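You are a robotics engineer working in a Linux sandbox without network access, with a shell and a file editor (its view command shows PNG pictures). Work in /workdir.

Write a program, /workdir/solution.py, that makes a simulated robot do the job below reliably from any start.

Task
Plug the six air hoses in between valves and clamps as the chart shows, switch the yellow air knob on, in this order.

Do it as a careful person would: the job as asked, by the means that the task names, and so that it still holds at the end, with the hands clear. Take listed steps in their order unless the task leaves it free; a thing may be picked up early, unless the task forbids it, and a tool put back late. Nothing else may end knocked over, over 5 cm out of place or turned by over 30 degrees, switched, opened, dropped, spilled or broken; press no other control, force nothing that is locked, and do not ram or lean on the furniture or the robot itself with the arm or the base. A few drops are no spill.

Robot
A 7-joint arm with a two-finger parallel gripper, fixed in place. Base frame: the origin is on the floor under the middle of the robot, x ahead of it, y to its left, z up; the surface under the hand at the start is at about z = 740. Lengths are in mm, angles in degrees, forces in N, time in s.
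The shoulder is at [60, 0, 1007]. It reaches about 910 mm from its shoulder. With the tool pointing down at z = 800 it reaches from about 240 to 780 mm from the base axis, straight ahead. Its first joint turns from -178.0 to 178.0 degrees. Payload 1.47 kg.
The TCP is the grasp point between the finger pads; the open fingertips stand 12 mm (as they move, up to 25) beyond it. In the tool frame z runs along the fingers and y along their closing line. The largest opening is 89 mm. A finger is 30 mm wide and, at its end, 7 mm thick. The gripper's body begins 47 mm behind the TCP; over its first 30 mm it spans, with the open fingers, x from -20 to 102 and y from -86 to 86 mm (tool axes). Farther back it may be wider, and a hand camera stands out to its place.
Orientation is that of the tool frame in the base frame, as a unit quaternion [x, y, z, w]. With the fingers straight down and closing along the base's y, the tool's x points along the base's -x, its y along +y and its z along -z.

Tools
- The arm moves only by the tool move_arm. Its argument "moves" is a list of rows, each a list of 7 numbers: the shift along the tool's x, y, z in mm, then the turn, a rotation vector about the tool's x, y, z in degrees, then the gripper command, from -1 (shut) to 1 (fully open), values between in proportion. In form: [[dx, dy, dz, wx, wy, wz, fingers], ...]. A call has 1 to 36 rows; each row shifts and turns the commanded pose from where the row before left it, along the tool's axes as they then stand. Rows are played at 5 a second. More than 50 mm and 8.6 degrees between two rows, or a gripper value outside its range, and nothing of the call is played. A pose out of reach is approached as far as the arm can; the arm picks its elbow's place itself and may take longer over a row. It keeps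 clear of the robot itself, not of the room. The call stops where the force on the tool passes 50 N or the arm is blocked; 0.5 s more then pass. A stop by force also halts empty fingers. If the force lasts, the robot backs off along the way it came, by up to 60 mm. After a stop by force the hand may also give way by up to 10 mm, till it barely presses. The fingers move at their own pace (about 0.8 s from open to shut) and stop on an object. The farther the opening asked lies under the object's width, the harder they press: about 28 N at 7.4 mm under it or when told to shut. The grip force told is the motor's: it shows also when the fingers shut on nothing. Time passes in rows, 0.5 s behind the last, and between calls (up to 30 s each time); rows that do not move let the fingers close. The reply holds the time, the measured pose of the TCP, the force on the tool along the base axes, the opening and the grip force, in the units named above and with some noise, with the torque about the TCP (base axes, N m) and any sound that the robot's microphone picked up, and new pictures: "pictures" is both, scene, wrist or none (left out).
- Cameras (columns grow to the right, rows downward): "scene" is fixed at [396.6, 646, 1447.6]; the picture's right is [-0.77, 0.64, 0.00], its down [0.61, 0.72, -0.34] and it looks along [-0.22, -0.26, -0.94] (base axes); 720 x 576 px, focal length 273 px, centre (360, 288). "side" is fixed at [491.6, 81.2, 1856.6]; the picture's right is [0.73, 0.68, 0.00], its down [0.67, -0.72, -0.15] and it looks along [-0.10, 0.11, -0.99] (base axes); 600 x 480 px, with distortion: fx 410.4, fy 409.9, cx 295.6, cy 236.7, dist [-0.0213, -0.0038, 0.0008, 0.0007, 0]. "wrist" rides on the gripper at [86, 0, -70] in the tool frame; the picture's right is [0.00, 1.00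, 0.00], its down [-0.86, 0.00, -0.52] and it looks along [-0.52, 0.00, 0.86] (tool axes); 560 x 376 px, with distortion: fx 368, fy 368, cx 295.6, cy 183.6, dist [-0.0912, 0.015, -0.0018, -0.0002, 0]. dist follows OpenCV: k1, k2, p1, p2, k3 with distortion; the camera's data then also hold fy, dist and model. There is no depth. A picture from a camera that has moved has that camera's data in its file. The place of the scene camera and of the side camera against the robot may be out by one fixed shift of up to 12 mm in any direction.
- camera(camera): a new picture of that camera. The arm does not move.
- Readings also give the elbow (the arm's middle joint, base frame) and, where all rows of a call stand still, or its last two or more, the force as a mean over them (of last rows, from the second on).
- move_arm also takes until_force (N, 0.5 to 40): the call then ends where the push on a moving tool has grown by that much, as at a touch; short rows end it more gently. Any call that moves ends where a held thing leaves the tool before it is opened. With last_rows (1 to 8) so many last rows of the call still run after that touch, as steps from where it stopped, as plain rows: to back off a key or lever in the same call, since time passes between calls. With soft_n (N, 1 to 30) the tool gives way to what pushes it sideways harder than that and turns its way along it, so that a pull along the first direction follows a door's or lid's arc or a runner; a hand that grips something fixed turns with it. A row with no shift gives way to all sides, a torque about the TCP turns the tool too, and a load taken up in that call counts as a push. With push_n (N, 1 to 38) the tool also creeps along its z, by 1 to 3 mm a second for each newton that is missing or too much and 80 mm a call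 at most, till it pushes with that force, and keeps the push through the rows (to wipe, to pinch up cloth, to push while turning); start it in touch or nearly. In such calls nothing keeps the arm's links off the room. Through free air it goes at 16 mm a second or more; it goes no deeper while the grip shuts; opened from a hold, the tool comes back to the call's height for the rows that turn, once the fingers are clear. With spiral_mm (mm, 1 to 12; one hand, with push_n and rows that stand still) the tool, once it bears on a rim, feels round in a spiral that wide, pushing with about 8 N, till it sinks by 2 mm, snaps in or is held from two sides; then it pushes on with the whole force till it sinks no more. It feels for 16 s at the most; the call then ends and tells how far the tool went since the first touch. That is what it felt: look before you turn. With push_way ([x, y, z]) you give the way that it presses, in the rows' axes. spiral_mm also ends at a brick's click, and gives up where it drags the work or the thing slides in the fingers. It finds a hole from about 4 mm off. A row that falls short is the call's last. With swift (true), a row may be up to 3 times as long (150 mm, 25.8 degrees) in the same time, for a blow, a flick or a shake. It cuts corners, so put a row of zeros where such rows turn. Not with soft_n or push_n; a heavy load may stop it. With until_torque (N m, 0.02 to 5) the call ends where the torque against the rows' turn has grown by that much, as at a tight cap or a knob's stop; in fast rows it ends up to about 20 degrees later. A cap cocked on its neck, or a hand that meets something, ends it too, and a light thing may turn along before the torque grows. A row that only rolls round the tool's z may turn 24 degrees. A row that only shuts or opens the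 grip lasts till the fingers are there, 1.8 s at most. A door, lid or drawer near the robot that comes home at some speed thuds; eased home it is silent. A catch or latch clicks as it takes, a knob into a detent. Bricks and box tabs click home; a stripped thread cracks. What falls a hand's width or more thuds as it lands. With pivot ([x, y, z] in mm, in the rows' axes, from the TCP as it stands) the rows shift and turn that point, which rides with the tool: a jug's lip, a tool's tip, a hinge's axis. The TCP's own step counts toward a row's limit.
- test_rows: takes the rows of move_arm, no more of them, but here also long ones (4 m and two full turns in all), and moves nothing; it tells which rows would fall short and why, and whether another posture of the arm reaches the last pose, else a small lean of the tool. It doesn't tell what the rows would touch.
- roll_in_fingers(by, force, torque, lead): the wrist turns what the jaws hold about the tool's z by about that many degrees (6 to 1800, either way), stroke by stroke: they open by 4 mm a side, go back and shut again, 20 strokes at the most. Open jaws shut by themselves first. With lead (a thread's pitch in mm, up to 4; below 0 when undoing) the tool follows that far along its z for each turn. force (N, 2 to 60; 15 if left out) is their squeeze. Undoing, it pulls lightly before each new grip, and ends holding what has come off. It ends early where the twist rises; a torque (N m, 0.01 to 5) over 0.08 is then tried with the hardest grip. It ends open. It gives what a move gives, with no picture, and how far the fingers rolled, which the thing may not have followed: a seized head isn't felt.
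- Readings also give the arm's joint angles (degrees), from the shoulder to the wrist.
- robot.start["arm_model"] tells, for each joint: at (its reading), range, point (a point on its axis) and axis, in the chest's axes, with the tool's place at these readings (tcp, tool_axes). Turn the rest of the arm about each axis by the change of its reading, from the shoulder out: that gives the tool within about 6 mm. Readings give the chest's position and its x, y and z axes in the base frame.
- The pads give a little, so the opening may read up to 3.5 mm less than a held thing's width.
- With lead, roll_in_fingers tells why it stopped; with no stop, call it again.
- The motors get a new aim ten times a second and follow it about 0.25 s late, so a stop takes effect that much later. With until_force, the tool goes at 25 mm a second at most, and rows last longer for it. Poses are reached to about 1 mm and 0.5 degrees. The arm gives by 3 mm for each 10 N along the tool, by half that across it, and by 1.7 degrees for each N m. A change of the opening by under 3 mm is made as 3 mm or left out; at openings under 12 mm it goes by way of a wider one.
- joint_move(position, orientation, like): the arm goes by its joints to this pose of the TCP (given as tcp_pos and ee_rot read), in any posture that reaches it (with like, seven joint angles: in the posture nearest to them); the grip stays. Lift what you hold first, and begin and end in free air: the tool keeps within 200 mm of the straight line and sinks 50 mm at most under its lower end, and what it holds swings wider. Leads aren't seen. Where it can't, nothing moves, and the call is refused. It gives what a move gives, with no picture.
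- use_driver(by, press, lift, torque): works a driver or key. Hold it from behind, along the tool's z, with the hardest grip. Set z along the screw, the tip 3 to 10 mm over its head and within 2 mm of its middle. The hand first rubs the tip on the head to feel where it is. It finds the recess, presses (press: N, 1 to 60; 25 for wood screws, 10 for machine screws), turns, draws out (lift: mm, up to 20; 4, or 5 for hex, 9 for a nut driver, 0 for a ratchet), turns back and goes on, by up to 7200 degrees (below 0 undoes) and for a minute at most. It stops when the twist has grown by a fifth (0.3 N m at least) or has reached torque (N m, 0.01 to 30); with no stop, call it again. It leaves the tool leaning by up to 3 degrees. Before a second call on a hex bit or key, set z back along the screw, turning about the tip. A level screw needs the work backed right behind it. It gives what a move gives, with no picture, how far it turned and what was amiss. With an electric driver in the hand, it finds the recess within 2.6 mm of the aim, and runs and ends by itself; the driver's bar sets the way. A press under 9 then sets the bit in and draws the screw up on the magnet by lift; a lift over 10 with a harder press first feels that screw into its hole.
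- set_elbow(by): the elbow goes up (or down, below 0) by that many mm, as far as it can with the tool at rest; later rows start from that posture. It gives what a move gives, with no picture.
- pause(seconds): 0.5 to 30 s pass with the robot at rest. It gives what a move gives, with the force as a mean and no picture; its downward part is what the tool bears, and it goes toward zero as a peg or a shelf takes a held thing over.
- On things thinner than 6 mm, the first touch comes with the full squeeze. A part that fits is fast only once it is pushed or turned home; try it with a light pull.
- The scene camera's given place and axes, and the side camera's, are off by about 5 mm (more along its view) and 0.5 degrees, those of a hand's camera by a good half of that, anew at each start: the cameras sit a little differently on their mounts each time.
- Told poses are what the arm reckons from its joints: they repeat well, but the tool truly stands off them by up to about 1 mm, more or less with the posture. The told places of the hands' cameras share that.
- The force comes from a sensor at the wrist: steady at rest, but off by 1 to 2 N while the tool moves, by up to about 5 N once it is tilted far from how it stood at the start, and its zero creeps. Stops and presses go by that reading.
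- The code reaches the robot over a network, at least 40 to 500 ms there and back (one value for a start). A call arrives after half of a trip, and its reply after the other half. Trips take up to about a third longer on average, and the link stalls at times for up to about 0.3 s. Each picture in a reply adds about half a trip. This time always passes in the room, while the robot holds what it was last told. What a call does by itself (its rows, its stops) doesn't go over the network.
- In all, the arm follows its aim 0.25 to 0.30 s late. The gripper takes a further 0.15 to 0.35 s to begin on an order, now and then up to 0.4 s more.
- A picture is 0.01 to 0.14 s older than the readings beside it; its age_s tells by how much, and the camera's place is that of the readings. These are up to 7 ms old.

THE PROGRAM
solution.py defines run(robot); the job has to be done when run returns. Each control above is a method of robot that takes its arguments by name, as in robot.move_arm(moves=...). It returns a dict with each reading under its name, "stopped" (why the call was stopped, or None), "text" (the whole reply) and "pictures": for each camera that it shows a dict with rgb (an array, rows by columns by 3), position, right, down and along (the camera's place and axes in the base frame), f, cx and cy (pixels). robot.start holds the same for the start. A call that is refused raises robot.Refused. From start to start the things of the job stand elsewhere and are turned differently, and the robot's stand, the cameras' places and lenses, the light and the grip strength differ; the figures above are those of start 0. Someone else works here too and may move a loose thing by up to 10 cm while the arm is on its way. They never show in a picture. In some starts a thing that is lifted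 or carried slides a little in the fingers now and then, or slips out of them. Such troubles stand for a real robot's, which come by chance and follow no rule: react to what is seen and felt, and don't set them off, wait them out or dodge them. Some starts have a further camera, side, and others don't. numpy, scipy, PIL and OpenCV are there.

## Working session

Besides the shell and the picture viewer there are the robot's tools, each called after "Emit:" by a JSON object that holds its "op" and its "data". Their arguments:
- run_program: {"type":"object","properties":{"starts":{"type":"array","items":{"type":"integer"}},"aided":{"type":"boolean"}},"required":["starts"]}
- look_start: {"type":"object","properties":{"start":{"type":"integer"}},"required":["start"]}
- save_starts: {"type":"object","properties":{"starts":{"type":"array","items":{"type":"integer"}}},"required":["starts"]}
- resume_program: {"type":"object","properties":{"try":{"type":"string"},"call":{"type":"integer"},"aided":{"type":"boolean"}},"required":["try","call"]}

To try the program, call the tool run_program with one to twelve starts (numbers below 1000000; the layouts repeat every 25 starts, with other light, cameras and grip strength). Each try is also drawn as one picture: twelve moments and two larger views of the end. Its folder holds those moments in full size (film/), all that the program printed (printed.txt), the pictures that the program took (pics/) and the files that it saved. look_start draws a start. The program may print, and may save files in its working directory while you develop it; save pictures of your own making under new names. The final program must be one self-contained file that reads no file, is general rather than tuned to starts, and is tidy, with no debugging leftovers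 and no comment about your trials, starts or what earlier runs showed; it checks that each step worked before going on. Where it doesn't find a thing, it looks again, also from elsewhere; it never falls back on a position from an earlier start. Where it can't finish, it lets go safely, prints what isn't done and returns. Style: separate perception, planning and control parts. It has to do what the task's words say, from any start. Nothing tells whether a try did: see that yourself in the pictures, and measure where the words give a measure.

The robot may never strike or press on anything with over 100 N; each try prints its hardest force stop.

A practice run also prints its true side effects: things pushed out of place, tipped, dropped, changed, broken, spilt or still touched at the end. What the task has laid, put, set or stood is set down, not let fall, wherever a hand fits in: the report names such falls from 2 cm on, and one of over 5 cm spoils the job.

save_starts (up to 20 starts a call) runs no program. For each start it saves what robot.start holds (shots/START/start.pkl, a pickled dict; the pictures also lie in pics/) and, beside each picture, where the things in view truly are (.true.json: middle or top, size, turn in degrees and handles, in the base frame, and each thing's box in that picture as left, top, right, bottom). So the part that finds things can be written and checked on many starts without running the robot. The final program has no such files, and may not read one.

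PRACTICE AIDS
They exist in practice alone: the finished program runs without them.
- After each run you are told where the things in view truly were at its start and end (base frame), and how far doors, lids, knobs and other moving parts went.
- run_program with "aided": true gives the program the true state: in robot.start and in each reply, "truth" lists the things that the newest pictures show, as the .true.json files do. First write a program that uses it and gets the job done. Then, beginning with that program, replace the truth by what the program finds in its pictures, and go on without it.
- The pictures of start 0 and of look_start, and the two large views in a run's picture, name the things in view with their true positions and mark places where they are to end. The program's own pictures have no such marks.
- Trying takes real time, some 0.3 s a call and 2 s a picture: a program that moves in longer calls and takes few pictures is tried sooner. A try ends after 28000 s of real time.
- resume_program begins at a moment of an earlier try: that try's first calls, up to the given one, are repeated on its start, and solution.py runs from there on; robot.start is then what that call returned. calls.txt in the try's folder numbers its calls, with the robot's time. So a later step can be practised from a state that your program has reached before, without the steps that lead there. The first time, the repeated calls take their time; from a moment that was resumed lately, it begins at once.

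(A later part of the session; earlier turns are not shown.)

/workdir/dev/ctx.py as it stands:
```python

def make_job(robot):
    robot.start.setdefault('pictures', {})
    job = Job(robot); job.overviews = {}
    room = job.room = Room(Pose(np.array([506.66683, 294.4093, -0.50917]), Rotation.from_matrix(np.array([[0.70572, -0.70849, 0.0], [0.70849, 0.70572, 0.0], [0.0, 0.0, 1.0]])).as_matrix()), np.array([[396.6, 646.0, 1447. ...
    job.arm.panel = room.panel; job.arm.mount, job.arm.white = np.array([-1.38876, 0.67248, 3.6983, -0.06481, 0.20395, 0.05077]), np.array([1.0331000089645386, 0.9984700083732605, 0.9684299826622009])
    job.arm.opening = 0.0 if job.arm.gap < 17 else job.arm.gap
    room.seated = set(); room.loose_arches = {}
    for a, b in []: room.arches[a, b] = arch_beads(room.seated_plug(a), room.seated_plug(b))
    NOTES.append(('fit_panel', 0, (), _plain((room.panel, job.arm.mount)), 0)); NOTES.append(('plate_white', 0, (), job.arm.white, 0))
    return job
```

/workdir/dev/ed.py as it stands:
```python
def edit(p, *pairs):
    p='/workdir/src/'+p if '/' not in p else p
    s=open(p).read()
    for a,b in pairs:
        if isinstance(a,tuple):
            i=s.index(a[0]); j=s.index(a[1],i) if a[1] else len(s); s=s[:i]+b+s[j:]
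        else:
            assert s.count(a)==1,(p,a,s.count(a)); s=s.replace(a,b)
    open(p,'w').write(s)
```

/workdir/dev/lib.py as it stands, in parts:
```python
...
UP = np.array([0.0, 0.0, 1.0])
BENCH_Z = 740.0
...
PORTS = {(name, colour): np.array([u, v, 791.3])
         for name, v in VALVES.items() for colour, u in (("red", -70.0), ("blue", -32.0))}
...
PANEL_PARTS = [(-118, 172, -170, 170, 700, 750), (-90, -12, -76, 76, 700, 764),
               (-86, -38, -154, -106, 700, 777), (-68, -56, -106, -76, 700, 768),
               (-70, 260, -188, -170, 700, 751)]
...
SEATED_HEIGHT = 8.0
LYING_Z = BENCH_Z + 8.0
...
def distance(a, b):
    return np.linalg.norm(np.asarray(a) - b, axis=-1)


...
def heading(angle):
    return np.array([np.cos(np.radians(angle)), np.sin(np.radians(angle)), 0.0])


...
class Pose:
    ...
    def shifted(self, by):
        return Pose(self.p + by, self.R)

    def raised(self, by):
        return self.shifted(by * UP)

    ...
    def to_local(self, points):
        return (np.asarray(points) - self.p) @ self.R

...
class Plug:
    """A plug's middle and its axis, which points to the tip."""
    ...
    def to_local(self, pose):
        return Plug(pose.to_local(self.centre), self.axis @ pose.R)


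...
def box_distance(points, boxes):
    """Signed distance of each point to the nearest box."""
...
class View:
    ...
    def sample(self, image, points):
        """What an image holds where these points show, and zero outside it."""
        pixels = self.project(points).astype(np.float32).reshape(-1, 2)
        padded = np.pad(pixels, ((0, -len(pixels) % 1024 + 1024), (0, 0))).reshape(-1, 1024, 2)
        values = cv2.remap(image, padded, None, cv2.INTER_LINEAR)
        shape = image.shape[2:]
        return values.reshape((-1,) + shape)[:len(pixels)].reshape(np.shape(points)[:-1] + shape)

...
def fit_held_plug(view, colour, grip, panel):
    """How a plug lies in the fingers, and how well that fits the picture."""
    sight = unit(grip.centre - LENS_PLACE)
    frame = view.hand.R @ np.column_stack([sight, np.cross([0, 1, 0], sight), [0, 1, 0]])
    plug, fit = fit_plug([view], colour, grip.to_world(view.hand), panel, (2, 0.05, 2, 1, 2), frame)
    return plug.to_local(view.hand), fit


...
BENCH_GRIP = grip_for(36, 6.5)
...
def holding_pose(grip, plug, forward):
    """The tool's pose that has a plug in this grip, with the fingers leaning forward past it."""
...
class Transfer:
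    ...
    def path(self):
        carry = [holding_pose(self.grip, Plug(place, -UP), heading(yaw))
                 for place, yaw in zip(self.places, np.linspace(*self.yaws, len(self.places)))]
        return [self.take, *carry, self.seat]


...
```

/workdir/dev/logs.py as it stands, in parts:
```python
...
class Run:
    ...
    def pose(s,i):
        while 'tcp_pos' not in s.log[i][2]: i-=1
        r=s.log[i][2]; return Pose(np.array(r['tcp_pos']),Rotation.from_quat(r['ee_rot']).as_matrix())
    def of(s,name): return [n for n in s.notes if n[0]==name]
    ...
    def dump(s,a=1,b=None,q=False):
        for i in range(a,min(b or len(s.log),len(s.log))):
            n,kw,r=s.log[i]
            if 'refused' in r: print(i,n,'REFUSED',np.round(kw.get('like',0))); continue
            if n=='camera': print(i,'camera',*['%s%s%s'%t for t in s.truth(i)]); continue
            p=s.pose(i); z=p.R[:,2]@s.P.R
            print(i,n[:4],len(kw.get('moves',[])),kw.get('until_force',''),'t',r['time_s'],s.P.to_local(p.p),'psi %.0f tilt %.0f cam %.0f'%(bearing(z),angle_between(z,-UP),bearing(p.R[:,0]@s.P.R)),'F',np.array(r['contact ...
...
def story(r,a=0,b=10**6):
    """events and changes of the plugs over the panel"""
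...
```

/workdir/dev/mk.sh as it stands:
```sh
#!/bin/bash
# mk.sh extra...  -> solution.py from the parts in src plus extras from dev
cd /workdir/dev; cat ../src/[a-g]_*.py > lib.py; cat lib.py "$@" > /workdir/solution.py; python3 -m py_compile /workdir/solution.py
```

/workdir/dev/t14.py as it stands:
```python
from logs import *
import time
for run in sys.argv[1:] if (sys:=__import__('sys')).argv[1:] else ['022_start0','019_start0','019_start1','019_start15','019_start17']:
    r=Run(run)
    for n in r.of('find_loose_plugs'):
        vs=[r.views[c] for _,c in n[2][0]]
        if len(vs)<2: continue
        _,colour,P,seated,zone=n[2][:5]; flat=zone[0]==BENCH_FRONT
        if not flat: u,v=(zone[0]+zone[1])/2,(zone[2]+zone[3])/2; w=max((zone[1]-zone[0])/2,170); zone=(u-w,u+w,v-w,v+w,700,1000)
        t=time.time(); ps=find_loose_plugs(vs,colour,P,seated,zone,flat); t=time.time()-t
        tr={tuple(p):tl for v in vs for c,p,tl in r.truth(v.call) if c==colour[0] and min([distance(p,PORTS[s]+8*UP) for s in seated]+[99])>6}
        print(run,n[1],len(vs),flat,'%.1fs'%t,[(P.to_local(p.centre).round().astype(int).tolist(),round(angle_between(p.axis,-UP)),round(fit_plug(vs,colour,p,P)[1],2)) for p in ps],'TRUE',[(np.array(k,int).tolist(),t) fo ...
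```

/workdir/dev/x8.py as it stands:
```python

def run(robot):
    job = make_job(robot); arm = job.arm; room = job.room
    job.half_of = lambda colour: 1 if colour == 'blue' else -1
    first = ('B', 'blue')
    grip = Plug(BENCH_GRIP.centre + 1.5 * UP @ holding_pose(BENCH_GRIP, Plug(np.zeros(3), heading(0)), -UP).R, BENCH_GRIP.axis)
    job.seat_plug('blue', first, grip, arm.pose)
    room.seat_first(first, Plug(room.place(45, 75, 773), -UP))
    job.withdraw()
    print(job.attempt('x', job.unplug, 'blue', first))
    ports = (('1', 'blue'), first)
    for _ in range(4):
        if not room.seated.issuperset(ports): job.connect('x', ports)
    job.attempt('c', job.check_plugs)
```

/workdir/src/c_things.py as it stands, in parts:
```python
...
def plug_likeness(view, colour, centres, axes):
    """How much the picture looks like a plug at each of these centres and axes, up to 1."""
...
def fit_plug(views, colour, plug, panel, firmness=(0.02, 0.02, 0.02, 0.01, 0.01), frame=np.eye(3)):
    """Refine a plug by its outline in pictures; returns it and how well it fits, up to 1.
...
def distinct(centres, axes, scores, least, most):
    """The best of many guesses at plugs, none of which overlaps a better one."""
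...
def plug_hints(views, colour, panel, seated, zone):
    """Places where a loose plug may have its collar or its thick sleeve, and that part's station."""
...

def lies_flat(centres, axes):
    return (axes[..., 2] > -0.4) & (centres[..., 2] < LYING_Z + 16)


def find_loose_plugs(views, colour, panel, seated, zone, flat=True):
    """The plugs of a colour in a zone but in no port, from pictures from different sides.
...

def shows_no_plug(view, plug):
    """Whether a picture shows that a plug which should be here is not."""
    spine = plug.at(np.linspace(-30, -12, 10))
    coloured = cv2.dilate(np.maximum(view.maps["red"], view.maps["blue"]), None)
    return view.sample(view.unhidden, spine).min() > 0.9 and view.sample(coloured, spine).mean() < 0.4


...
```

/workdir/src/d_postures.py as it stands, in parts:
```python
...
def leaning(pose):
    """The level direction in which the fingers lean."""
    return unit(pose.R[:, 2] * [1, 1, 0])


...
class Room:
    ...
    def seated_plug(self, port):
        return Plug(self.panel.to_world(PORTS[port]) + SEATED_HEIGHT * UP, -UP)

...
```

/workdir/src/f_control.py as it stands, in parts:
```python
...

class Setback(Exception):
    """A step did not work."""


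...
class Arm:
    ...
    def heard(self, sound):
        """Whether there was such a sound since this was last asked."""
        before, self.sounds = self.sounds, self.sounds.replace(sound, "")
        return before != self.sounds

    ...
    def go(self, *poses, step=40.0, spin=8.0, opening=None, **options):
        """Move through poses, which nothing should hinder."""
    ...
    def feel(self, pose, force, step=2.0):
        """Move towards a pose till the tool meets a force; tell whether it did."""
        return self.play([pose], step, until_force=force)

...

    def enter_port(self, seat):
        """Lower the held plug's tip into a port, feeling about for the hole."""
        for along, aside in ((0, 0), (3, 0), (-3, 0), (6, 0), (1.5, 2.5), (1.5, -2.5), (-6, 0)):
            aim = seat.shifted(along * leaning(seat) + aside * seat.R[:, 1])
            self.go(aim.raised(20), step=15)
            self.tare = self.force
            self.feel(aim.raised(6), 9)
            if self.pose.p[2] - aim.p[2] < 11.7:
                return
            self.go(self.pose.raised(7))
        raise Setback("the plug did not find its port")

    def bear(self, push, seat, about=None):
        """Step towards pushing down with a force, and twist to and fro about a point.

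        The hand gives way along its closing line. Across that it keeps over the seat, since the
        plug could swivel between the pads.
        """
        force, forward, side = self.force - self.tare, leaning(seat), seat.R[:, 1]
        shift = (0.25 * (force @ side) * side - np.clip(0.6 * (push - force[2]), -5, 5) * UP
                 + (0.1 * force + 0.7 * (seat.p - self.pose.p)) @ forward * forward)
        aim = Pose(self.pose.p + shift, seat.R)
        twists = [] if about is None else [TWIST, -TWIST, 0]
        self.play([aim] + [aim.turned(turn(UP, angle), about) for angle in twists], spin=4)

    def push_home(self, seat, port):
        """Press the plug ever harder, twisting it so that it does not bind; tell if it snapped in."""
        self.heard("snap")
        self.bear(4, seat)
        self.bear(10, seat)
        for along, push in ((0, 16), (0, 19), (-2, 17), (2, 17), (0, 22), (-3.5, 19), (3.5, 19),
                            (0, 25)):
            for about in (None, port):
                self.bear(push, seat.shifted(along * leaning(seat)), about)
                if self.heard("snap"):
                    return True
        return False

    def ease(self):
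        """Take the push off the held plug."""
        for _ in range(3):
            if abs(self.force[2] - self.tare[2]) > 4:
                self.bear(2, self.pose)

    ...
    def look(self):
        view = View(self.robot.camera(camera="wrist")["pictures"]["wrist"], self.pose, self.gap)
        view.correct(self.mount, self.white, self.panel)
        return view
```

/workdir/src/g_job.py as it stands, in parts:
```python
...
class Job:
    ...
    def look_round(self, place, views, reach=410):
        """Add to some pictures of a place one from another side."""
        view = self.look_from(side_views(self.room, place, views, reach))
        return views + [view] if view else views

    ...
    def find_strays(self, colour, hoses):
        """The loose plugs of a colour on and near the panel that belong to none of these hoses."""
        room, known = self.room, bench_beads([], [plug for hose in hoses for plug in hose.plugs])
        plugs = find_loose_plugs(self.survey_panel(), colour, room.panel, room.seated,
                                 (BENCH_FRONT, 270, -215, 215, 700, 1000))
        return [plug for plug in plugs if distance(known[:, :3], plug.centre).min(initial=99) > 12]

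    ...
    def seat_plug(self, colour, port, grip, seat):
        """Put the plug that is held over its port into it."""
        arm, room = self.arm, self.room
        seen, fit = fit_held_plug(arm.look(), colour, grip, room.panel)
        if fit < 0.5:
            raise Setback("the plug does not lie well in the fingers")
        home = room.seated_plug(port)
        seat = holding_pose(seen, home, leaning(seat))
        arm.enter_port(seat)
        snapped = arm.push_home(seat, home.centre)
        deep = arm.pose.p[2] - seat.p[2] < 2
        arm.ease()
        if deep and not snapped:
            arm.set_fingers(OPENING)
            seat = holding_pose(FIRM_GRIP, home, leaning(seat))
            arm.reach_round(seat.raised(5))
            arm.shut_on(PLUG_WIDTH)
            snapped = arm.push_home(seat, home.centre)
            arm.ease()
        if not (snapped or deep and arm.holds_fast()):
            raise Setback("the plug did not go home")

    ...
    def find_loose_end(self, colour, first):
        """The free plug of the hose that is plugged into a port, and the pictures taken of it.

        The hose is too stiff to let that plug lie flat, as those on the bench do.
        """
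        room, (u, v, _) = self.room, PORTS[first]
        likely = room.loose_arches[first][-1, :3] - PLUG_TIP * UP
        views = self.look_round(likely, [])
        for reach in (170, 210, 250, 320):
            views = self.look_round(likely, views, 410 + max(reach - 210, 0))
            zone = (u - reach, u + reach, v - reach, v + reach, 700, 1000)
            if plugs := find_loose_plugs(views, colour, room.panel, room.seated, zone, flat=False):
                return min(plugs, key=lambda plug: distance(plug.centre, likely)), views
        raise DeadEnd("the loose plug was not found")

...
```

```bash
cd /workdir/dev; cat > /tmp/e.py <<'EOF'
import sys; sys.path.insert(0,'/workdir/dev')
from ed import edit
edit('c_things.py',
(('def lies_flat','def shows_no_plug'),'''def find_loose_plugs(views, colour, panel, seated, zone, on_bench=True):
    """The plugs of a colour in a zone but in no port, from pictures from different sides.

    Those that lie flat on the bench may be left out. Returns (fit, plug), the best first.
    """
    homes = np.reshape([PORTS[port] + SEATED_HEIGHT * UP for port in seated], (-1, 3))

    def possible(centres, axes):
        middles, ends = panel.to_local(centres), panel.to_local(centres + 12 * axes)
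        return ((distance(middles[..., None, :], homes).min(axis=-1, initial=99) > 14)
                & (box_distance(ends, PANEL_PARTS) > -5) & (ends[..., 2] > BENCH_Z)
                & (on_bench | (middles[..., 2] > LYING_Z + 9) | (axes[..., 2] < -0.4)))

    def likeness(centres, axes):
        return np.sort([plug_likeness(view, colour, centres, axes) for view in views], axis=0)

    places, stations = plug_hints(views, colour, panel, seated, zone)
    ways = np.array([np.sin(tilt) * heading(angle) - np.cos(tilt) * UP
                     for tilt in np.radians(np.arange(0.1, 140, 10))
                     for angle in np.arange(0, 360, 10 / np.sin(tilt))])
    axes = np.tile(ways, (len(places), 1))
    centres = (places[:, None] - stations[:, None, None] * ways).reshape(-1, 3)
    for station in (-30, -15):
        kept = sum(view.sample(view.maps[colour], centres + station * axes) > 0.5 for view in views) > 1
        centres, axes = centres[kept], axes[kept]
    kept = possible(centres, axes)
    centres, axes, found = centres[kept], axes[kept], []
    for guess in distinct(centres, axes, likeness(centres, axes)[-2:].mean(axis=0), 0.55, 7):
        plug, fit = fit_plug(views, colour, guess, panel)
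        if (fit > 0.65 and possible(plug.centre, plug.axis) and likeness(plug.centre, plug.axis)[-1] > 0.7
                and all(distance(plug.centre, other.centre) > 8 for _, other in found)):
            found.append((fit, plug))
    return sorted(found, key=lambda pair: -pair[0])


'''))
edit('g_job.py',
('''        return [plug for plug in plugs if distance(known''','''        return [plug for _, plug in plugs if distance(known'''),
('''        views = self.look_round(likely, [])
        for reach in (170, 210, 250, 320):''','''        views = self.look_round(likely, self.look_round(likely, []))
        for reach in (190, 250, 320):'''),
('''            if plugs := find_loose_plugs(views, colour, room.panel, room.seated, zone, flat=False):
                return min(plugs, key=lambda plug: distance(plug.centre, likely)), views
''','''            found = find_loose_plugs(views, colour, room.panel, room.seated, zone, on_bench=False)
            if found:
                return max(found, key=lambda pair: pair[0] - distance(pair[1].centre, likely) / 800)[1], views
'''))
EOF
python3 /tmp/e.py; ./mk.sh tap.py; sed -i 's/round(fit_plug(vs,colour,p,P)\[1\],2)) for p in ps/round(f,2)) for f,p in ps/' t14.py; python3 t14.py | cut -c1-230
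```

```text
022_start0 23 2 False 0.3s [([34, 75, 776], 14, 0.79)] TRUE [([35, 76, 773], 16)]
022_start0 25 3 False 0.5s [([34, 75, 775], 14, 0.77)] TRUE [([35, 76, 773], 16)]
022_start0 27 4 False 2.3s [([34, 75, 775], 14, 0.78)] TRUE [([35, 76, 773], 16)]
022_start0 35 2 False 0.1s [] TRUE [([35, 76, 773], 16)]
022_start0 37 3 False 0.2s [] TRUE [([35, 76, 773], 16)]
022_start0 39 4 False 0.2s [] TRUE [([35, 76, 773], 16)]
019_start0 108 2 False 1.1s [([29, 53, 764], 61, 0.89), ([55, 16, 796], 107, 0.87), ([39, 62, 833], 84, 0.67)] TRUE [([30, 52, 762], 66), ([55, 16, 796], 109), ([40, 74, 774], 12)]
019_start0 125 2 False 0.9s [([60, 17, 796], 105, 0.83), ([45, 48, 763], 60, 0.75)] TRUE [([45, 47, 763], 65), ([60, 17, 796], 108), ([45, 81, 762], 66)]
019_start0 137 2 False 0.9s [([51, 42, 763], 65, 0.86), ([76, 16, 796], 103, 0.86)] TRUE [([52, 41, 762], 68), ([76, 16, 796], 109), ([45, 82, 762], 66)]
019_start0 155 2 False 1.1s [([39, 62, 763], 59, 0.8), ([69, 28, 758], 84, 0.77), ([27, 75, 824], 56, 0.65), ([14, 58, 815], 36, 0.65)] TRUE [([39, 61, 763], 63), ([69, 29, 759], 92), ([80, 86, 760], 72)]
019_start0 162 2 False 0.9s [([39, 61, 764], 62, 0.82), ([70, 28, 759], 90, 0.81), ([21, 54, 805], 41, 0.7)] TRUE [([39, 61, 763], 63), ([69, 29, 759], 92), ([80, 86, 760], 72)]
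019_start1 43 2 False 0.2s [([12, 44, 775], 17, 0.79)] TRUE [([12, 45, 773], 17)]
019_start1 57 2 False 0.2s [([4, 41, 770], 38, 0.85)] TRUE [([4, 42, 769], 41)]
019_start1 69 2 False 0.4s [] TRUE [([1, -5, 761], 76)]
019_start1 71 3 False 1.4s [] TRUE [([1, -5, 761], 76)]
019_start1 73 4 False 1.9s [] TRUE [([1, -5, 761], 76)]
019_start1 76 5 False 3.0s [([1, -5, 763], 75, 0.88)] TRUE [([1, -5, 761], 76)]
019_start1 82 2 False 0.5s [([3, -5, 761], 71, 0.9)] TRUE [([1, -5, 761], 76)]
019_start1 89 2 False 0.5s [([3, -5, 760], 70, 0.9)] TRUE [([1, -5, 761], 76)]
019_start1 96 2 False 0.5s [([3, -5, 760], 71, 0.9)] TRUE [([1, -5, 761], 76)]
019_start15 56 2 False 0.6s [([43, 51, 775], 1, 0.8)] TRUE [([42, 52, 773], 2)]
019_start15 141 2 False 0.3s [([-30, 103, 774], 8, 0.85)] TRUE []
019_start15 225 2 False 0.2s [([3, 51, 775], 8, 0.83)] TRUE [([2, 52, 773], 8)]
019_start15 227 3 False 1.8s [([3, 52, 775], 8, 0.85)] TRUE [([2, 52, 773], 8)]
019_start15 240 2 False 0.3s [([7, 39, 772], 25, 0.87)] TRUE [([5, 39, 771], 28)]
019_start15 242 3 False 1.7s [([7, 38, 771], 24, 0.9)] TRUE [([5, 39, 771], 28)]
019_start15 255 2 False 0.8s [([-6, 57, 780], 63, 0.73), ([24, 11, 820], 23, 0.68)] TRUE [([0, 45, 766], 49), ([32, -2, 806], 6)]
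019_start15 257 3 False 1.4s [([0, 45, 768], 47, 0.78), ([-5, 52, 778], 44, 0.72), ([28, 4, 815], 15, 0.65)] TRUE [([0, 45, 766], 49), ([32, -2, 806], 6)]
019_start15 259 4 False 2.6s [([1, 45, 768], 47, 0.84)] TRUE [([0, 45, 766], 49), ([32, -2, 806], 6)]
019_start15 264 2 False 0.6s [([29, 5, 815], 24, 0.8), ([-3, 53, 775], 60, 0.76)] TRUE [([0, 45, 766], 49), ([32, -2, 806], 6)]
019_start15 266 3 False 1.6s [([0, 45, 768], 46, 0.81), ([27, 3, 814], 24, 0.68)] TRUE [([0, 45, 766], 49), ([32, -2, 806], 6)]
019_start15 272 2 False 0.4s [([29, 5, 816], 22, 0.81), ([-3, 54, 775], 60, 0.77)] TRUE [([0, 45, 766], 49), ([32, -2, 806], 6)]
019_start15 274 3 False 1.6s [([0, 46, 768], 46, 0.84), ([30, 2, 813], 18, 0.71)] TRUE [([0, 45, 766], 49), ([32, -2, 806], 6)]
019_start15 276 4 False 2.2s [([1, 45, 768], 46, 0.86)] TRUE [([0, 45, 766], 49), ([32, -2, 806], 6)]
019_start17 42 2 False 0.1s [([54, -17, 800], 18, 0.71)] TRUE [([54, -16, 799], 18)]
019_start17 44 3 False 0.4s [([54, -18, 800], 18, 0.7)] TRUE [([54, -16, 799], 18)]
019_start17 84 2 False 0.3s [([56, -17, 800], 17, 0.79)] TRUE [([56, -17, 799], 19)]
019_start17 86 3 False 1.4s [([56, -17, 800], 18, 0.79)] TRUE [([56, -17, 799], 19)]
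019_start17 180 2 False 0.3s [([51, -29, 774], 13, 0.78)] TRUE [([51, -29, 773], 13)]
019_start17 183 3 False 1.3s [([51, -29, 774], 13, 0.8)] TRUE [([51, -29, 773], 13)]
019_start17 258 2 False 0.4s [([17, 48, 775], 2, 0.79)] TRUE [([16, 50, 774], 4)]
019_start17 260 3 False 1.6s [([17, 49, 775], 3, 0.79)] TRUE [([16, 50, 774], 4)]
019_start17 317 2 False 0.2s [([-143, 12, 763], 6, 0.77)] TRUE [([-143, 13, 764], 4)]
019_start17 319 3 False 1.3s [([-143, 12, 763], 6, 0.78)] TRUE [([-143, 13, 764], 4)]
019_start17 383 2 False 0.1s [([27, -35, 775], 9, 0.78)] TRUE [([27, -34, 774], 10)]
019_start17 400 2 False 0.8s [([13, -88, 759], 92, 0.87), ([8, -29, 764], 65, 0.84)] TRUE [([11, -88, 759], 94), ([9, -29, 763], 63)]
019_start17 406 2 False 0.4s [([13, -88, 759], 92, 0.87), ([6, -31, 766], 69, 0.78)] TRUE [([11, -88, 759], 94), ([9, -29, 763], 63)]
019_start17 411 2 False 0.5s [([13, -88, 759], 92, 0.87), ([7, -30, 765], 68, 0.83)] TRUE [([11, -88, 759], 94), ([9, -29, 763], 63)]
019_start17 416 2 False 0.4s [([12, -89, 759], 92, 0.87), ([6, -30, 765], 68, 0.82)] TRUE [([11, -88, 759], 94), ([9, -29, 763], 63)]
019_start17 421 2 False 0.5s [([12, -88, 759], 92, 0.86), ([7, -30, 765], 68, 0.83)] TRUE [([11, -88, 759], 94), ([9, -29, 763], 63)]
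```

```bash
cd /workdir/dev; cat > /tmp/e.py <<'EOF'
import sys; sys.path.insert(0,'/workdir/dev')
from ed import edit
edit('c_things.py',
('''        if (fit > 0.65 and possible(plug.centre, plug.axis) and likeness(plug.centre, plug.axis)[-1] > 0.7
''','''        least = 0.65 if likeness(plug.centre, plug.axis)[-1] > 0.7 else 0.8
        if (fit > least and possible(plug.centre, plug.axis)
'''))
EOF
python3 /tmp/e.py; ./mk.sh ctx.py x8.py tap.py
```

```text
(no output)
```

Emit:
{"op": "resume_program", "data": {"try": "019_start0", "call": 23, "aided": true}}

```text
start 0: the program ran to its end; ended at 114 s after 39 calls; force stops 0; side effects: hs blue1 b is still touched; picture: runs/023_start0/film.png
truly, at the start (base frame, mm): blue air hose middle [123.0, 468.0, 744.0]; blue hose plug middle [221.0, 406.0, 748.0], turned -54.0 degrees; blue hose plug middle [238.0, 455.0, 748.0], turned 25.0 degrees; blue air hose middle [276.0, 537.0, 746.0]; blue hose plug middle [333.0, 434.0, 748.0], turned -115.0 degrees; blue hose plug middle [369.0, 471.0, 748.0], turned -138.0 degrees; blue air hose middle [303.0, 601.0, 746.0]; blue hose plug middle [402.0, 543.0, 749.0], turned -145.0 degrees; blue hose plug middle [413.0, 572.0, 748.0], turned -88.0 degrees; red air hose middle [672.0, -39.0, 744.0]; red hose plug middle [573.0, 20.0, 748.0], turned 2.0 degrees; red hose plug middle [609.0, 58.0, 748.0], turned -84.0 degrees; red air hose middle [767.0, 29.0, 744.0]; red hose plug middle [662.0, 74.0, 748.0], turned 17.0 degrees; red hose plug middle [690.0, 117.0, 748.0], turned -65.0 degrees; red air hose middle [851.0, 70.0, 744.0]
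truly, at the end (base frame, mm): blue air hose middle [532.0, 436.0, 781.0]; blue hose plug middle [473.0, 342.0, 761.0], turned 136.0 degrees; blue hose plug middle [531.0, 321.0, 798.0], turned 178.0 degrees; blue air hose middle [276.0, 537.0, 746.0]; blue hose plug middle [333.0, 434.0, 748.0], turned -115.0 degrees; blue hose plug middle [369.0, 471.0, 748.0], turned -138.0 degrees; blue air hose middle [303.0, 601.0, 746.0]; blue hose plug middle [402.0, 543.0, 749.0], turned -145.0 degrees; blue hose plug middle [413.0, 572.0, 748.0], turned -88.0 degrees; red air hose middle [672.0, -39.0, 744.0]; red hose plug middle [573.0, 20.0, 748.0], turned 2.0 degrees; red hose plug middle [609.0, 58.0, 748.0], turned -84.0 degrees; red air hose middle [767.0, 29.0, 744.0]; red hose plug middle [662.0, 74.0, 748.0], turned 17.0 degrees; red hose plug middle [690.0, 117.0, 748.0], turned -65.0 degrees; red air hose middle [851.0, 70.0, 744.0]
Traceback (most recent call last):
  File "solution.py", line 2248, in run
    try: _run(t)
         ~~~~^^^
  File "solution.py", line 2192, in run
    job.seat_plug('blue', first, grip, arm.pose)
    ~~~~~~~~~~~~~^^^^^^^^^^^^^^^^^^^^^^^^^^^^^^^
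  File "solution.py", line 2228, in g
    try: r = f(*a, **k)
             ~^^^^^^^^^
  File "solution.py", line 1980, in seat_plug
    arm.shut_on(PLUG_WIDTH)
    ~~~~~~~~~~~^^^^^^^^^^^^
  File "solution.py", line 2228, in g
    try: r = f(*a, **k)
             ~^^^^^^^^^
  File "solution.py", line 1682, in shut_on
    raise Setback(f"the fingers shut to {self.gap:.0f} mm instead of {width:.0f} mm")
<run_path>.Setback: the fingers shut to 6 mm instead of 14 mm

real 179 cpu 1 robot 114 calls 40
```

```bash
cd /workdir/dev; python3 - <<'EOF'
from logs import *
r=Run('023_start0'); r.dump(1); story(r)
n=r.of('push_home')[0]; print(r.P.to_local(n[2][1].p))
r=Run('022_start0');n=r.of('push_home')[0]; print(r.P.to_local(n[2][1].p))
EOF
```

```text
1 camera b[ 41.  81. 774.]9 b[ 32.  -1. 849.]8
2 move 3  t 53.3 [ 15.6  -9.8 841.5] psi 30 tilt 37 cam -151 F [ 0.3 -0.1  0.3] gap 14.4   
3 move 8 9 t 55.9 [ 16.5  -9.3 835.1] psi 29 tilt 37 cam -152 F [ 0.3 -0.3  0.8] gap 14.4  stopped in row 8: the force on the tool changed by as much a 
4 move 1  t 57.0 [ 15.2  -9.5 842.2] psi 29 tilt 37 cam -152 F [ 0.6 -0.4  0.4] gap 14.4   
5 move 1  t 58.0 [ 18.4  -8.6 840.8] psi 29 tilt 38 cam -152 F [ 0.6 -0.2  0. ] gap 14.4   
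6 move 7 9 t 60.5 [ 19.9  -7.7 834.3] psi 29 tilt 37 cam -151 F [1.1 0.3 2.3] gap 14.4  stopped in row 7: the force on the tool changed by as much a 
7 move 1  t 61.5 [ 19.2  -8.1 840.9] psi 29 tilt 37 cam -151 F [ 0.7 -0.4  0.2] gap 14.4   
8 move 1  t 62.5 [ 13.7 -11.1 842.3] psi 29 tilt 37 cam -151 F [ 0.3 -0.4  0.1] gap 14.4   
9 move 8 9 t 65.1 [ 13.4 -10.9 833.7] psi 30 tilt 37 cam -151 F [ 1.  -0.3  0.8] gap 14.4  stopped in row 8: the force on the tool changed by as much a 
10 move 1  t 66.2 [ 13.1 -11.2 840.6] psi 29 tilt 37 cam -152 F [ 0.5 -0.4  0.3] gap 14.4   
11 move 1  t 67.2 [ 20.4  -6.9 841.2] psi 29 tilt 37 cam -151 F [ 0.5 -0.5  0.4] gap 14.4   
12 move 7 9 t 69.5 [ 22.3  -5.9 833.1] psi 30 tilt 38 cam -151 F [0.4 1.1 7.8] gap 14.4   
13 move 1  t 70.6 [ 21.6  -7.  834.8] psi 29 tilt 37 cam -151 F [ 0.7 -0.3  0.2] gap 14.4   
14 move 1  t 71.7 [ 15.6  -5.8 841.3] psi 29 tilt 37 cam -152 F [ 0.6 -0.5  0.3] gap 14.4   
15 move 7 9 t 74.2 [ 16.3  -7.6 832.4] psi 30 tilt 37 cam -151 F [ 0.3 -0.1  1.9] gap 14.4  stopped in row 7: the force on the tool changed by as much a 
16 move 1  t 75.2 [ 15.8  -7.7 832.3] psi 29 tilt 37 cam -152 F [ 1.2 -0.1  4.1] gap 14.4   
17 move 1  t 76.2 [ 15.8  -7.5 832. ] psi 29 tilt 37 cam -151 F [-1.1  1.5 10. ] gap 14.4   
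18 move 1  t 77.5 [ 16.3  -7.4 831.5] psi 29 tilt 38 cam -151 F [ 1.3  0.7 13.4] gap 14.4   
19 move 9  t 80.3 [ 16.4  -7.4 831.2] psi 29 tilt 38 cam -152 F [ 2.1  1.4 15.8] gap 14.4   
20 move 1  t 81.3 [ 16.7  -7.6 831.1] psi 30 tilt 37 cam -151 F [ 2.3  2.  19.1] gap 14.4   
21 move 9  t 84.1 [ 15.7  -7.6 831. ] psi 29 tilt 37 cam -152 F [ 1.5  3.5 20. ] gap 14.4   
22 move 1  t 85.2 [ 15.3  -7.3 831.1] psi 29 tilt 37 cam -151 F [ 6.8  1.8 14.1] gap 14.4   
23 move 9  t 87.8 [  8.3 -10.3 822.3] psi 30 tilt 36 cam -152 F [-0.1 -1.4  5.3] gap 14.8   
24 move 1  t 88.9 [  9.3 -10.4 821.9] psi 30 tilt 37 cam -152 F [-13.6   0.8  18.5] gap 14.8   
25 move 9  t 91.6 [ 12.4  -8.  821.5] psi 29 tilt 37 cam -152 F [-11.5  -2.4  16.3] gap 14.8   
26 move 1  t 92.6 [ 12.6  -7.8 821.3] psi 29 tilt 37 cam -152 F [-10.5  -2.7  20.1] gap 14.8   
27 move 9  t 95.2 [ 14.2  -6.6 820.5] psi 29 tilt 37 cam -151 F [-7.8 -2.5 21.4] gap 14.8   
28 move 1  t 96.3 [ 13.9  -6.5 820.4] psi 29 tilt 38 cam -151 F [-0.1 -3.  14.5] gap 14.8   
29 move 9  t 99.0 [ 13.4  -6.1 820.6] psi 30 tilt 38 cam -151 F [ 1.1 -0.7 18.8] gap 14.8   
30 move 1  t 100.0 [ 14.3  -5.6 820.6] psi 29 tilt 36 cam -152 F [-3.9 -0.6 21.5] gap 14.8   
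31 move 9  t 102.7 [ 14.6  -5.  820.4] psi 30 tilt 37 cam -152 F [-3.8 -1.1 19.5] gap 14.8   
32 move 1  t 103.7 [ 14.5  -5.1 820.3] psi 29 tilt 38 cam -152 F [-5.5 -0.1 26.6] gap 14.8   
33 move 9  t 106.4 [ 14.5  -4.1 820.4] psi 29 tilt 37 cam -151 F [-0.1 -0.8 22.6] gap 14.8   
34 move 1  t 107.4 [ 14.4  -3.9 820.6] psi 29 tilt 37 cam -151 F [ 3.1 -1.4 13.4] gap 14.8   
35 move 1  t 108.5 [ 12.7  -3.  820.7] psi 29 tilt 36 cam -151 F [ 2.4 -1.4  5.8] gap 14.8   
36 move 1  t 109.6 [ 12.3  -2.7 820.9] psi 30 tilt 36 cam -151 F [ 1.9 -0.5  3.1] gap 14.8   
37 move 1  t 111.0 [ 11.   -1.9 819. ] psi 30 tilt 36 cam -151 F [ 0.6 -0.2  0.3] gap 27.9   
38 move 4 4 t 112.7 [ 20.2  -7.5 828.6] psi 29 tilt 36 cam -150 F [ 0.3 -0.1  0.3] gap 27.9   
39 move 1  t 114.3 [ 20.2  -7.4 828.6] psi 29 tilt 36 cam -150 F [ 0.2 -0.4  1. ] gap 6.5   
0 b(41,81,774)9 b(32,-1,848)8 | 1 seat_plug Bblue | 2 b(41,79,774)4 b(32,0,818)7 | 3 b(44,79,774)7 b(31,-1,811)13 | 4 b(31,-1,819)13 | 5 b(33,0,817)13 | 6 b(46,79,773)14 b(35,0,811)18 | 7 b(33,0,817)18 | 8 b(28,-3,819)18 | 9 b(27,-3,811)22 | 10 b(27,-3,817)22 | 11 b(48,80,773)20 b(34,1,818)22 | 12 b(36,2,810)24 | 13 b(50,80,772)23 b(35,0,812)25 | 14 b(29,2,818)25 | 15 b(29,0,810)27 | 19 b(51,80,771)30 | 23 b(8,67,765)59 b(20,-4,800)32 | 25 b(9,67,761)70 b(24,-2,801)43 | 27 b(25,-1,800)48 | 31 b(25,1,800)48 | 35 b(23,3,801)49 | 37 b(10,57,762)68 b(32,4,800)105 | 39 b(36,2,799)99 | 
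[ 15.8  -9.8 821.4]
[ 15.8  -9.8 821.4]
```

```bash
cd /workdir/dev; cat > x9.py <<'EOF'

def run(robot):
    job = make_job(robot); arm = job.arm; room = job.room
    port = ('B', 'blue'); home = room.seated_plug(port)
    grip = Plug(BENCH_GRIP.centre + 1.5 * UP @ holding_pose(BENCH_GRIP, Plug(np.zeros(3), heading(0)), -UP).R, BENCH_GRIP.axis)
    seen, fit = fit_held_plug(arm.look(), 'blue', grip, room.panel)
    seat = holding_pose(seen, home, leaning(arm.pose)); fw = leaning(seat); sd = seat.R[:, 1]
    def show(tag):
        t = min([t for t in arm.reply['truth'] if 'plug' in t['name']], key=lambda t: distance(t['centre'], arm.pose.p))
        d = arm.pose.p - seat.p; c = np.array(t['centre']) - home.centre; f = arm.force - arm.tare
        print(tag, 'hand %.1f %.1f %.1f' % (d @ fw, d @ sd, d[2]), 'F %.1f %.1f %.1f' % (f @ fw, f @ sd, f[2]), 'plug %.1f %.1f %.0f tilt %d' % (c @ fw, c @ sd, c[2], t['tilt']), 'S' if arm.reply['stopped'] else '', arm.reply.get('heard') or '')
    for along, aside in ((-1.5, 0), (0, 0), (9, 0), (1.5, 0), (7.5, 0), (3, 2.5), (3, -2.5), (6, 0), (3, 0), (4.5, 0)):
        aim = seat.shifted(along * fw + aside * sd)
        arm.go(aim.raised(17), step=15); arm.go(aim.raised(16.5), step=15); arm.tare = arm.force
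        arm.feel(aim.raised(8), 3, step=0.4); show((along, aside))
        arm.go(arm.pose.raised(17 - arm.pose.p[2] + seat.p[2]))
EOF
./mk.sh ctx.py x9.py tap.py
```

```text
(no output)
```

Emit:
{"op": "resume_program", "data": {"try": "019_start0", "call": 23, "aided": true}}

```text
start 0: the program ran to its end; ended at 115 s after 41 calls; force stops 0; side effects: hs blue1 b is still touched; picture: runs/024_start0/film.png
truly, at the start (base frame, mm): blue air hose middle [123.0, 468.0, 744.0]; blue hose plug middle [221.0, 406.0, 748.0], turned -54.0 degrees; blue hose plug middle [238.0, 455.0, 748.0], turned 25.0 degrees; blue air hose middle [276.0, 537.0, 746.0]; blue hose plug middle [333.0, 434.0, 748.0], turned -115.0 degrees; blue hose plug middle [369.0, 471.0, 748.0], turned -138.0 degrees; blue air hose middle [303.0, 601.0, 746.0]; blue hose plug middle [402.0, 543.0, 749.0], turned -145.0 degrees; blue hose plug middle [413.0, 572.0, 748.0], turned -88.0 degrees; red air hose middle [672.0, -39.0, 744.0]; red hose plug middle [573.0, 20.0, 748.0], turned 2.0 degrees; red hose plug middle [609.0, 58.0, 748.0], turned -84.0 degrees; red air hose middle [767.0, 29.0, 744.0]; red hose plug middle [662.0, 74.0, 748.0], turned 17.0 degrees; red hose plug middle [690.0, 117.0, 748.0], turned -65.0 degrees; red air hose middle [851.0, 70.0, 744.0]
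truly, at the end (base frame, mm): blue air hose middle [493.0, 372.0, 901.0]; blue hose plug middle [479.0, 378.0, 773.0], turned 61.0 degrees; blue hose plug middle [531.0, 322.0, 813.0], turned 72.0 degrees; blue air hose middle [276.0, 537.0, 746.0]; blue hose plug middle [333.0, 434.0, 748.0], turned -115.0 degrees; blue hose plug middle [369.0, 471.0, 748.0], turned -138.0 degrees; blue air hose middle [303.0, 601.0, 746.0]; blue hose plug middle [402.0, 543.0, 749.0], turned -145.0 degrees; blue hose plug middle [413.0, 572.0, 748.0], turned -88.0 degrees; red air hose middle [672.0, -39.0, 744.0]; red hose plug middle [573.0, 20.0, 748.0], turned 2.0 degrees; red hose plug middle [609.0, 58.0, 748.0], turned -84.0 degrees; red air hose middle [767.0, 29.0, 744.0]; red hose plug middle [662.0, 74.0, 748.0], turned 17.0 degrees; red hose plug middle [690.0, 117.0, 748.0], turned -65.0 degrees; red air hose middle [851.0, 70.0, 744.0]
(-1.5, 0) hand -1.7 0.3 14.4 F -0.1 -0.1 0.9 plug -2.9 0.2 14 tilt 7 S 
(0, 0) hand 0.4 -0.8 14.5 F 0.2 0.1 0.7 plug -0.5 -1.1 14 tilt 7 S 
(9, 0) hand 9.1 0.6 14.4 F -0.2 -0.1 0.4 plug 7.5 0.1 14 tilt 8 S 
(1.5, 0) hand 1.8 0.1 13.6 F 0.4 -0.4 1.0 plug 0.2 0.1 13 tilt 8 S 
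(7.5, 0) hand 6.7 0.5 13.7 F -0.5 0.3 0.5 plug 5.3 0.5 13 tilt 7 S 
(3, 2.5) hand 3.7 2.1 13.8 F 0.3 -1.0 0.9 plug 2.8 1.9 13 tilt 8 S 
(3, -2.5) hand 3.6 -1.5 12.9 F 0.5 -0.3 0.3 plug 2.7 -1.3 12 tilt 8 S 
(6, 0) hand 6.6 0.6 13.4 F -0.3 0.0 0.4 plug 5.3 0.5 13 tilt 8 S 
(3, 0) hand 3.7 -0.0 12.4 F 1.3 -0.3 0.5 plug 2.4 -0.3 12 tilt 6 S 
(4.5, 0) hand 4.7 -0.2 13.4 F -0.2 0.0 0.3 plug 4.6 -0.7 13 tilt 5 S 
real 157 cpu 1 robot 115 calls 42
```

```bash
cd /workdir/dev; cat > /tmp/e.py <<'EOF'
import sys; sys.path.insert(0,'/workdir/dev')
from ed import edit
edit('f_control.py',
(('    def enter_port','    def bear'),'''    def touch_port(self, seat, along, aside):
        """Touch a port lightly with the held plug; returns how far the hand stays over its seat."""
        aim = seat.shifted(along * leaning(seat) + aside * seat.R[:, 1])
        self.go(self.pose.raised(max(aim.p[2] + 16 - self.pose.p[2], 0)), aim.raised(17), step=15)
        self.tare = self.force
        self.feel(aim.raised(9), 3, step=0.5)
        return self.pose.p[2] - aim.p[2]

    def enter_port(self, seat, port):
        """Find the port's hole by light touches, and work the plug into it.

        A hard touch beside the hole would swivel the plug between the pads.
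        """
        self.go(seat.raised(24), step=15)
        for offsets in PROBES:
            heights = {}
            for offset in offsets:
                heights[offset] = self.touch_port(seat, *offset)
                if heights[offset] < max(11.5, max(heights.values()) - 1.6):
                    break
            deepest = min(heights, key=heights.get)
            if heights[deepest] < heights[offset] - 0.2:
                self.touch_port(seat, *deepest)
            self.bear(4, self.pose)
            for along, push, about in ((0, 5, None), (0, 8, None), (0, 9, port), (-2, 9, port),
                                       (2, 9, port)):
                self.bear(push, seat.shifted(along * leaning(seat)), about)
                if self.pose.p[2] - seat.p[2] < 8.5:
                    return
            self.ease()
        raise Setback("the plug did not find its port")

'''),
('''        self.heard("snap")
        self.bear(4, seat)
        self.bear(10, seat)
''','''        self.heard("snap")
        self.bear(10, seat)
'''),
('''

class Setback(''','''
# Rounds of places at which a plug feels for its port: (along the fingers' lean, aside).
PROBES = (((1.5, 0), (4.5, 0), (-1.5, 0)),
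          ((0, 0), (3, 0), (7, 0), (-4, 0), (1.5, 2.5), (1.5, -2.5)),
          ((1.5, 0), (5, 2), (5, -2), (-2, 2), (-2, -2), (10, 0), (-7, 0)))


class Setback('''))
edit('g_job.py',('arm.enter_port(seat)','arm.enter_port(seat, home.centre)'))
EOF
python3 /tmp/e.py; cat > show.py <<'EOF'
from logs import *
def seatlog(r,k=None):
    for j,n in enumerate(r.of('seat_plug')):
        if k is not None and j not in k: continue
        e=[m for m in r.of('enter_port') if n[1]<=m[1]<=n[4]]
        if not e: print(n[1],n[2][2],n[3]); continue
        seat=e[0][2][1]; home=e[0][2][2]; fw=leaning(seat); sd=seat.R[:,1]; print(n[1],n[2][2],n[3],'entered at',e[0][4])
        for i in range(e[0][1],n[4]):
            nm,kw,x=r.log[i]
            if 'tcp_pos' not in x: continue
            d=r.pose(i).p-seat.p; f=np.array(x['contact_force'])
            if d[2]>15.8 and not x['stopped']: continue
            t=min([t for t in x.get('truth',[]) if 'plug' in t['name']],key=lambda t:distance(t['centre'],home),default=None)
            c=np.array(t['centre'])-home if t else np.zeros(3)
            print('   %d %s h %.1f %.1f %.1f F %.0f %.0f %.0f'%(i,'feel' if 'until_force' in kw else 'tw' if len(kw['moves'])>5 else '',d@fw,d@sd,d[2],f@fw,f@sd,f[2]),'p %.1f %.1f %.0f /%d'%(c@fw,c@sd,c[2],t['tilt']) if t else '',x.get('heard') or '')
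EOF
./mk.sh ctx.py x8.py tap.py
```

```text
(no output)
```

Emit:
{"op": "resume_program", "data": {"try": "019_start0", "call": 23, "aided": true}}

```text
start 0: the program ran to its end; ended at 630 s after 274 calls; force stops 0; side effects: none; picture: runs/025_start0/film.png
truly, at the start (base frame, mm): blue air hose middle [123.0, 468.0, 744.0]; blue hose plug middle [221.0, 406.0, 748.0], turned -54.0 degrees; blue hose plug middle [238.0, 455.0, 748.0], turned 25.0 degrees; blue air hose middle [276.0, 537.0, 746.0]; blue hose plug middle [333.0, 434.0, 748.0], turned -115.0 degrees; blue hose plug middle [369.0, 471.0, 748.0], turned -138.0 degrees; blue air hose middle [303.0, 601.0, 746.0]; blue hose plug middle [402.0, 543.0, 749.0], turned -145.0 degrees; blue hose plug middle [413.0, 572.0, 748.0], turned -88.0 degrees; red air hose middle [672.0, -39.0, 744.0]; red hose plug middle [573.0, 20.0, 748.0], turned 2.0 degrees; red hose plug middle [609.0, 58.0, 748.0], turned -84.0 degrees; red air hose middle [767.0, 29.0, 744.0]; red hose plug middle [662.0, 74.0, 748.0], turned 17.0 degrees; red hose plug middle [690.0, 117.0, 748.0], turned -65.0 degrees; red air hose middle [851.0, 70.0, 744.0]
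truly, at the end (base frame, mm): blue air hose middle [45.0, 613.0, 764.0]; blue hose plug middle [151.0, 607.0, 747.0], turned 91.0 degrees; blue hose plug middle [161.0, 624.0, 749.0], turned 98.0 degrees; blue air hose middle [302.0, 334.0, 750.0]; blue hose plug middle [328.0, 451.0, 748.0], turned -3.0 degrees; blue hose plug middle [249.0, 442.0, 748.0], turned 14.0 degrees; blue air hose middle [222.0, 441.0, 767.0]; blue hose plug middle [235.0, 550.0, 747.0], turned 176.0 degrees; blue hose plug middle [218.0, 551.0, 750.0], turned -175.0 degrees; red air hose middle [672.0, -39.0, 744.0]; red hose plug middle [573.0, 20.0, 748.0], turned 2.0 degrees; red hose plug middle [609.0, 58.0, 748.0], turned -84.0 degrees; red air hose middle [767.0, 29.0, 744.0]; red hose plug middle [662.0, 74.0, 748.0], turned 17.0 degrees; red hose plug middle [690.0, 117.0, 748.0], turned -65.0 degrees; red air hose middle [851.0, 70.0, 744.0]
REFUSED joint_move it found no way there; nothing moved
None
Setback at x: no blue hose came to lie so that it can be picked
REFUSED joint_move it found no way there; nothing moved
Setback at x: the loose plug stands where it cannot be taken
REFUSED joint_move it found no way there; nothing moved
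Setback at x: the fingers shut to 0 mm instead of 6 mm
real 1282 cpu 50 robot 629 calls 275
```

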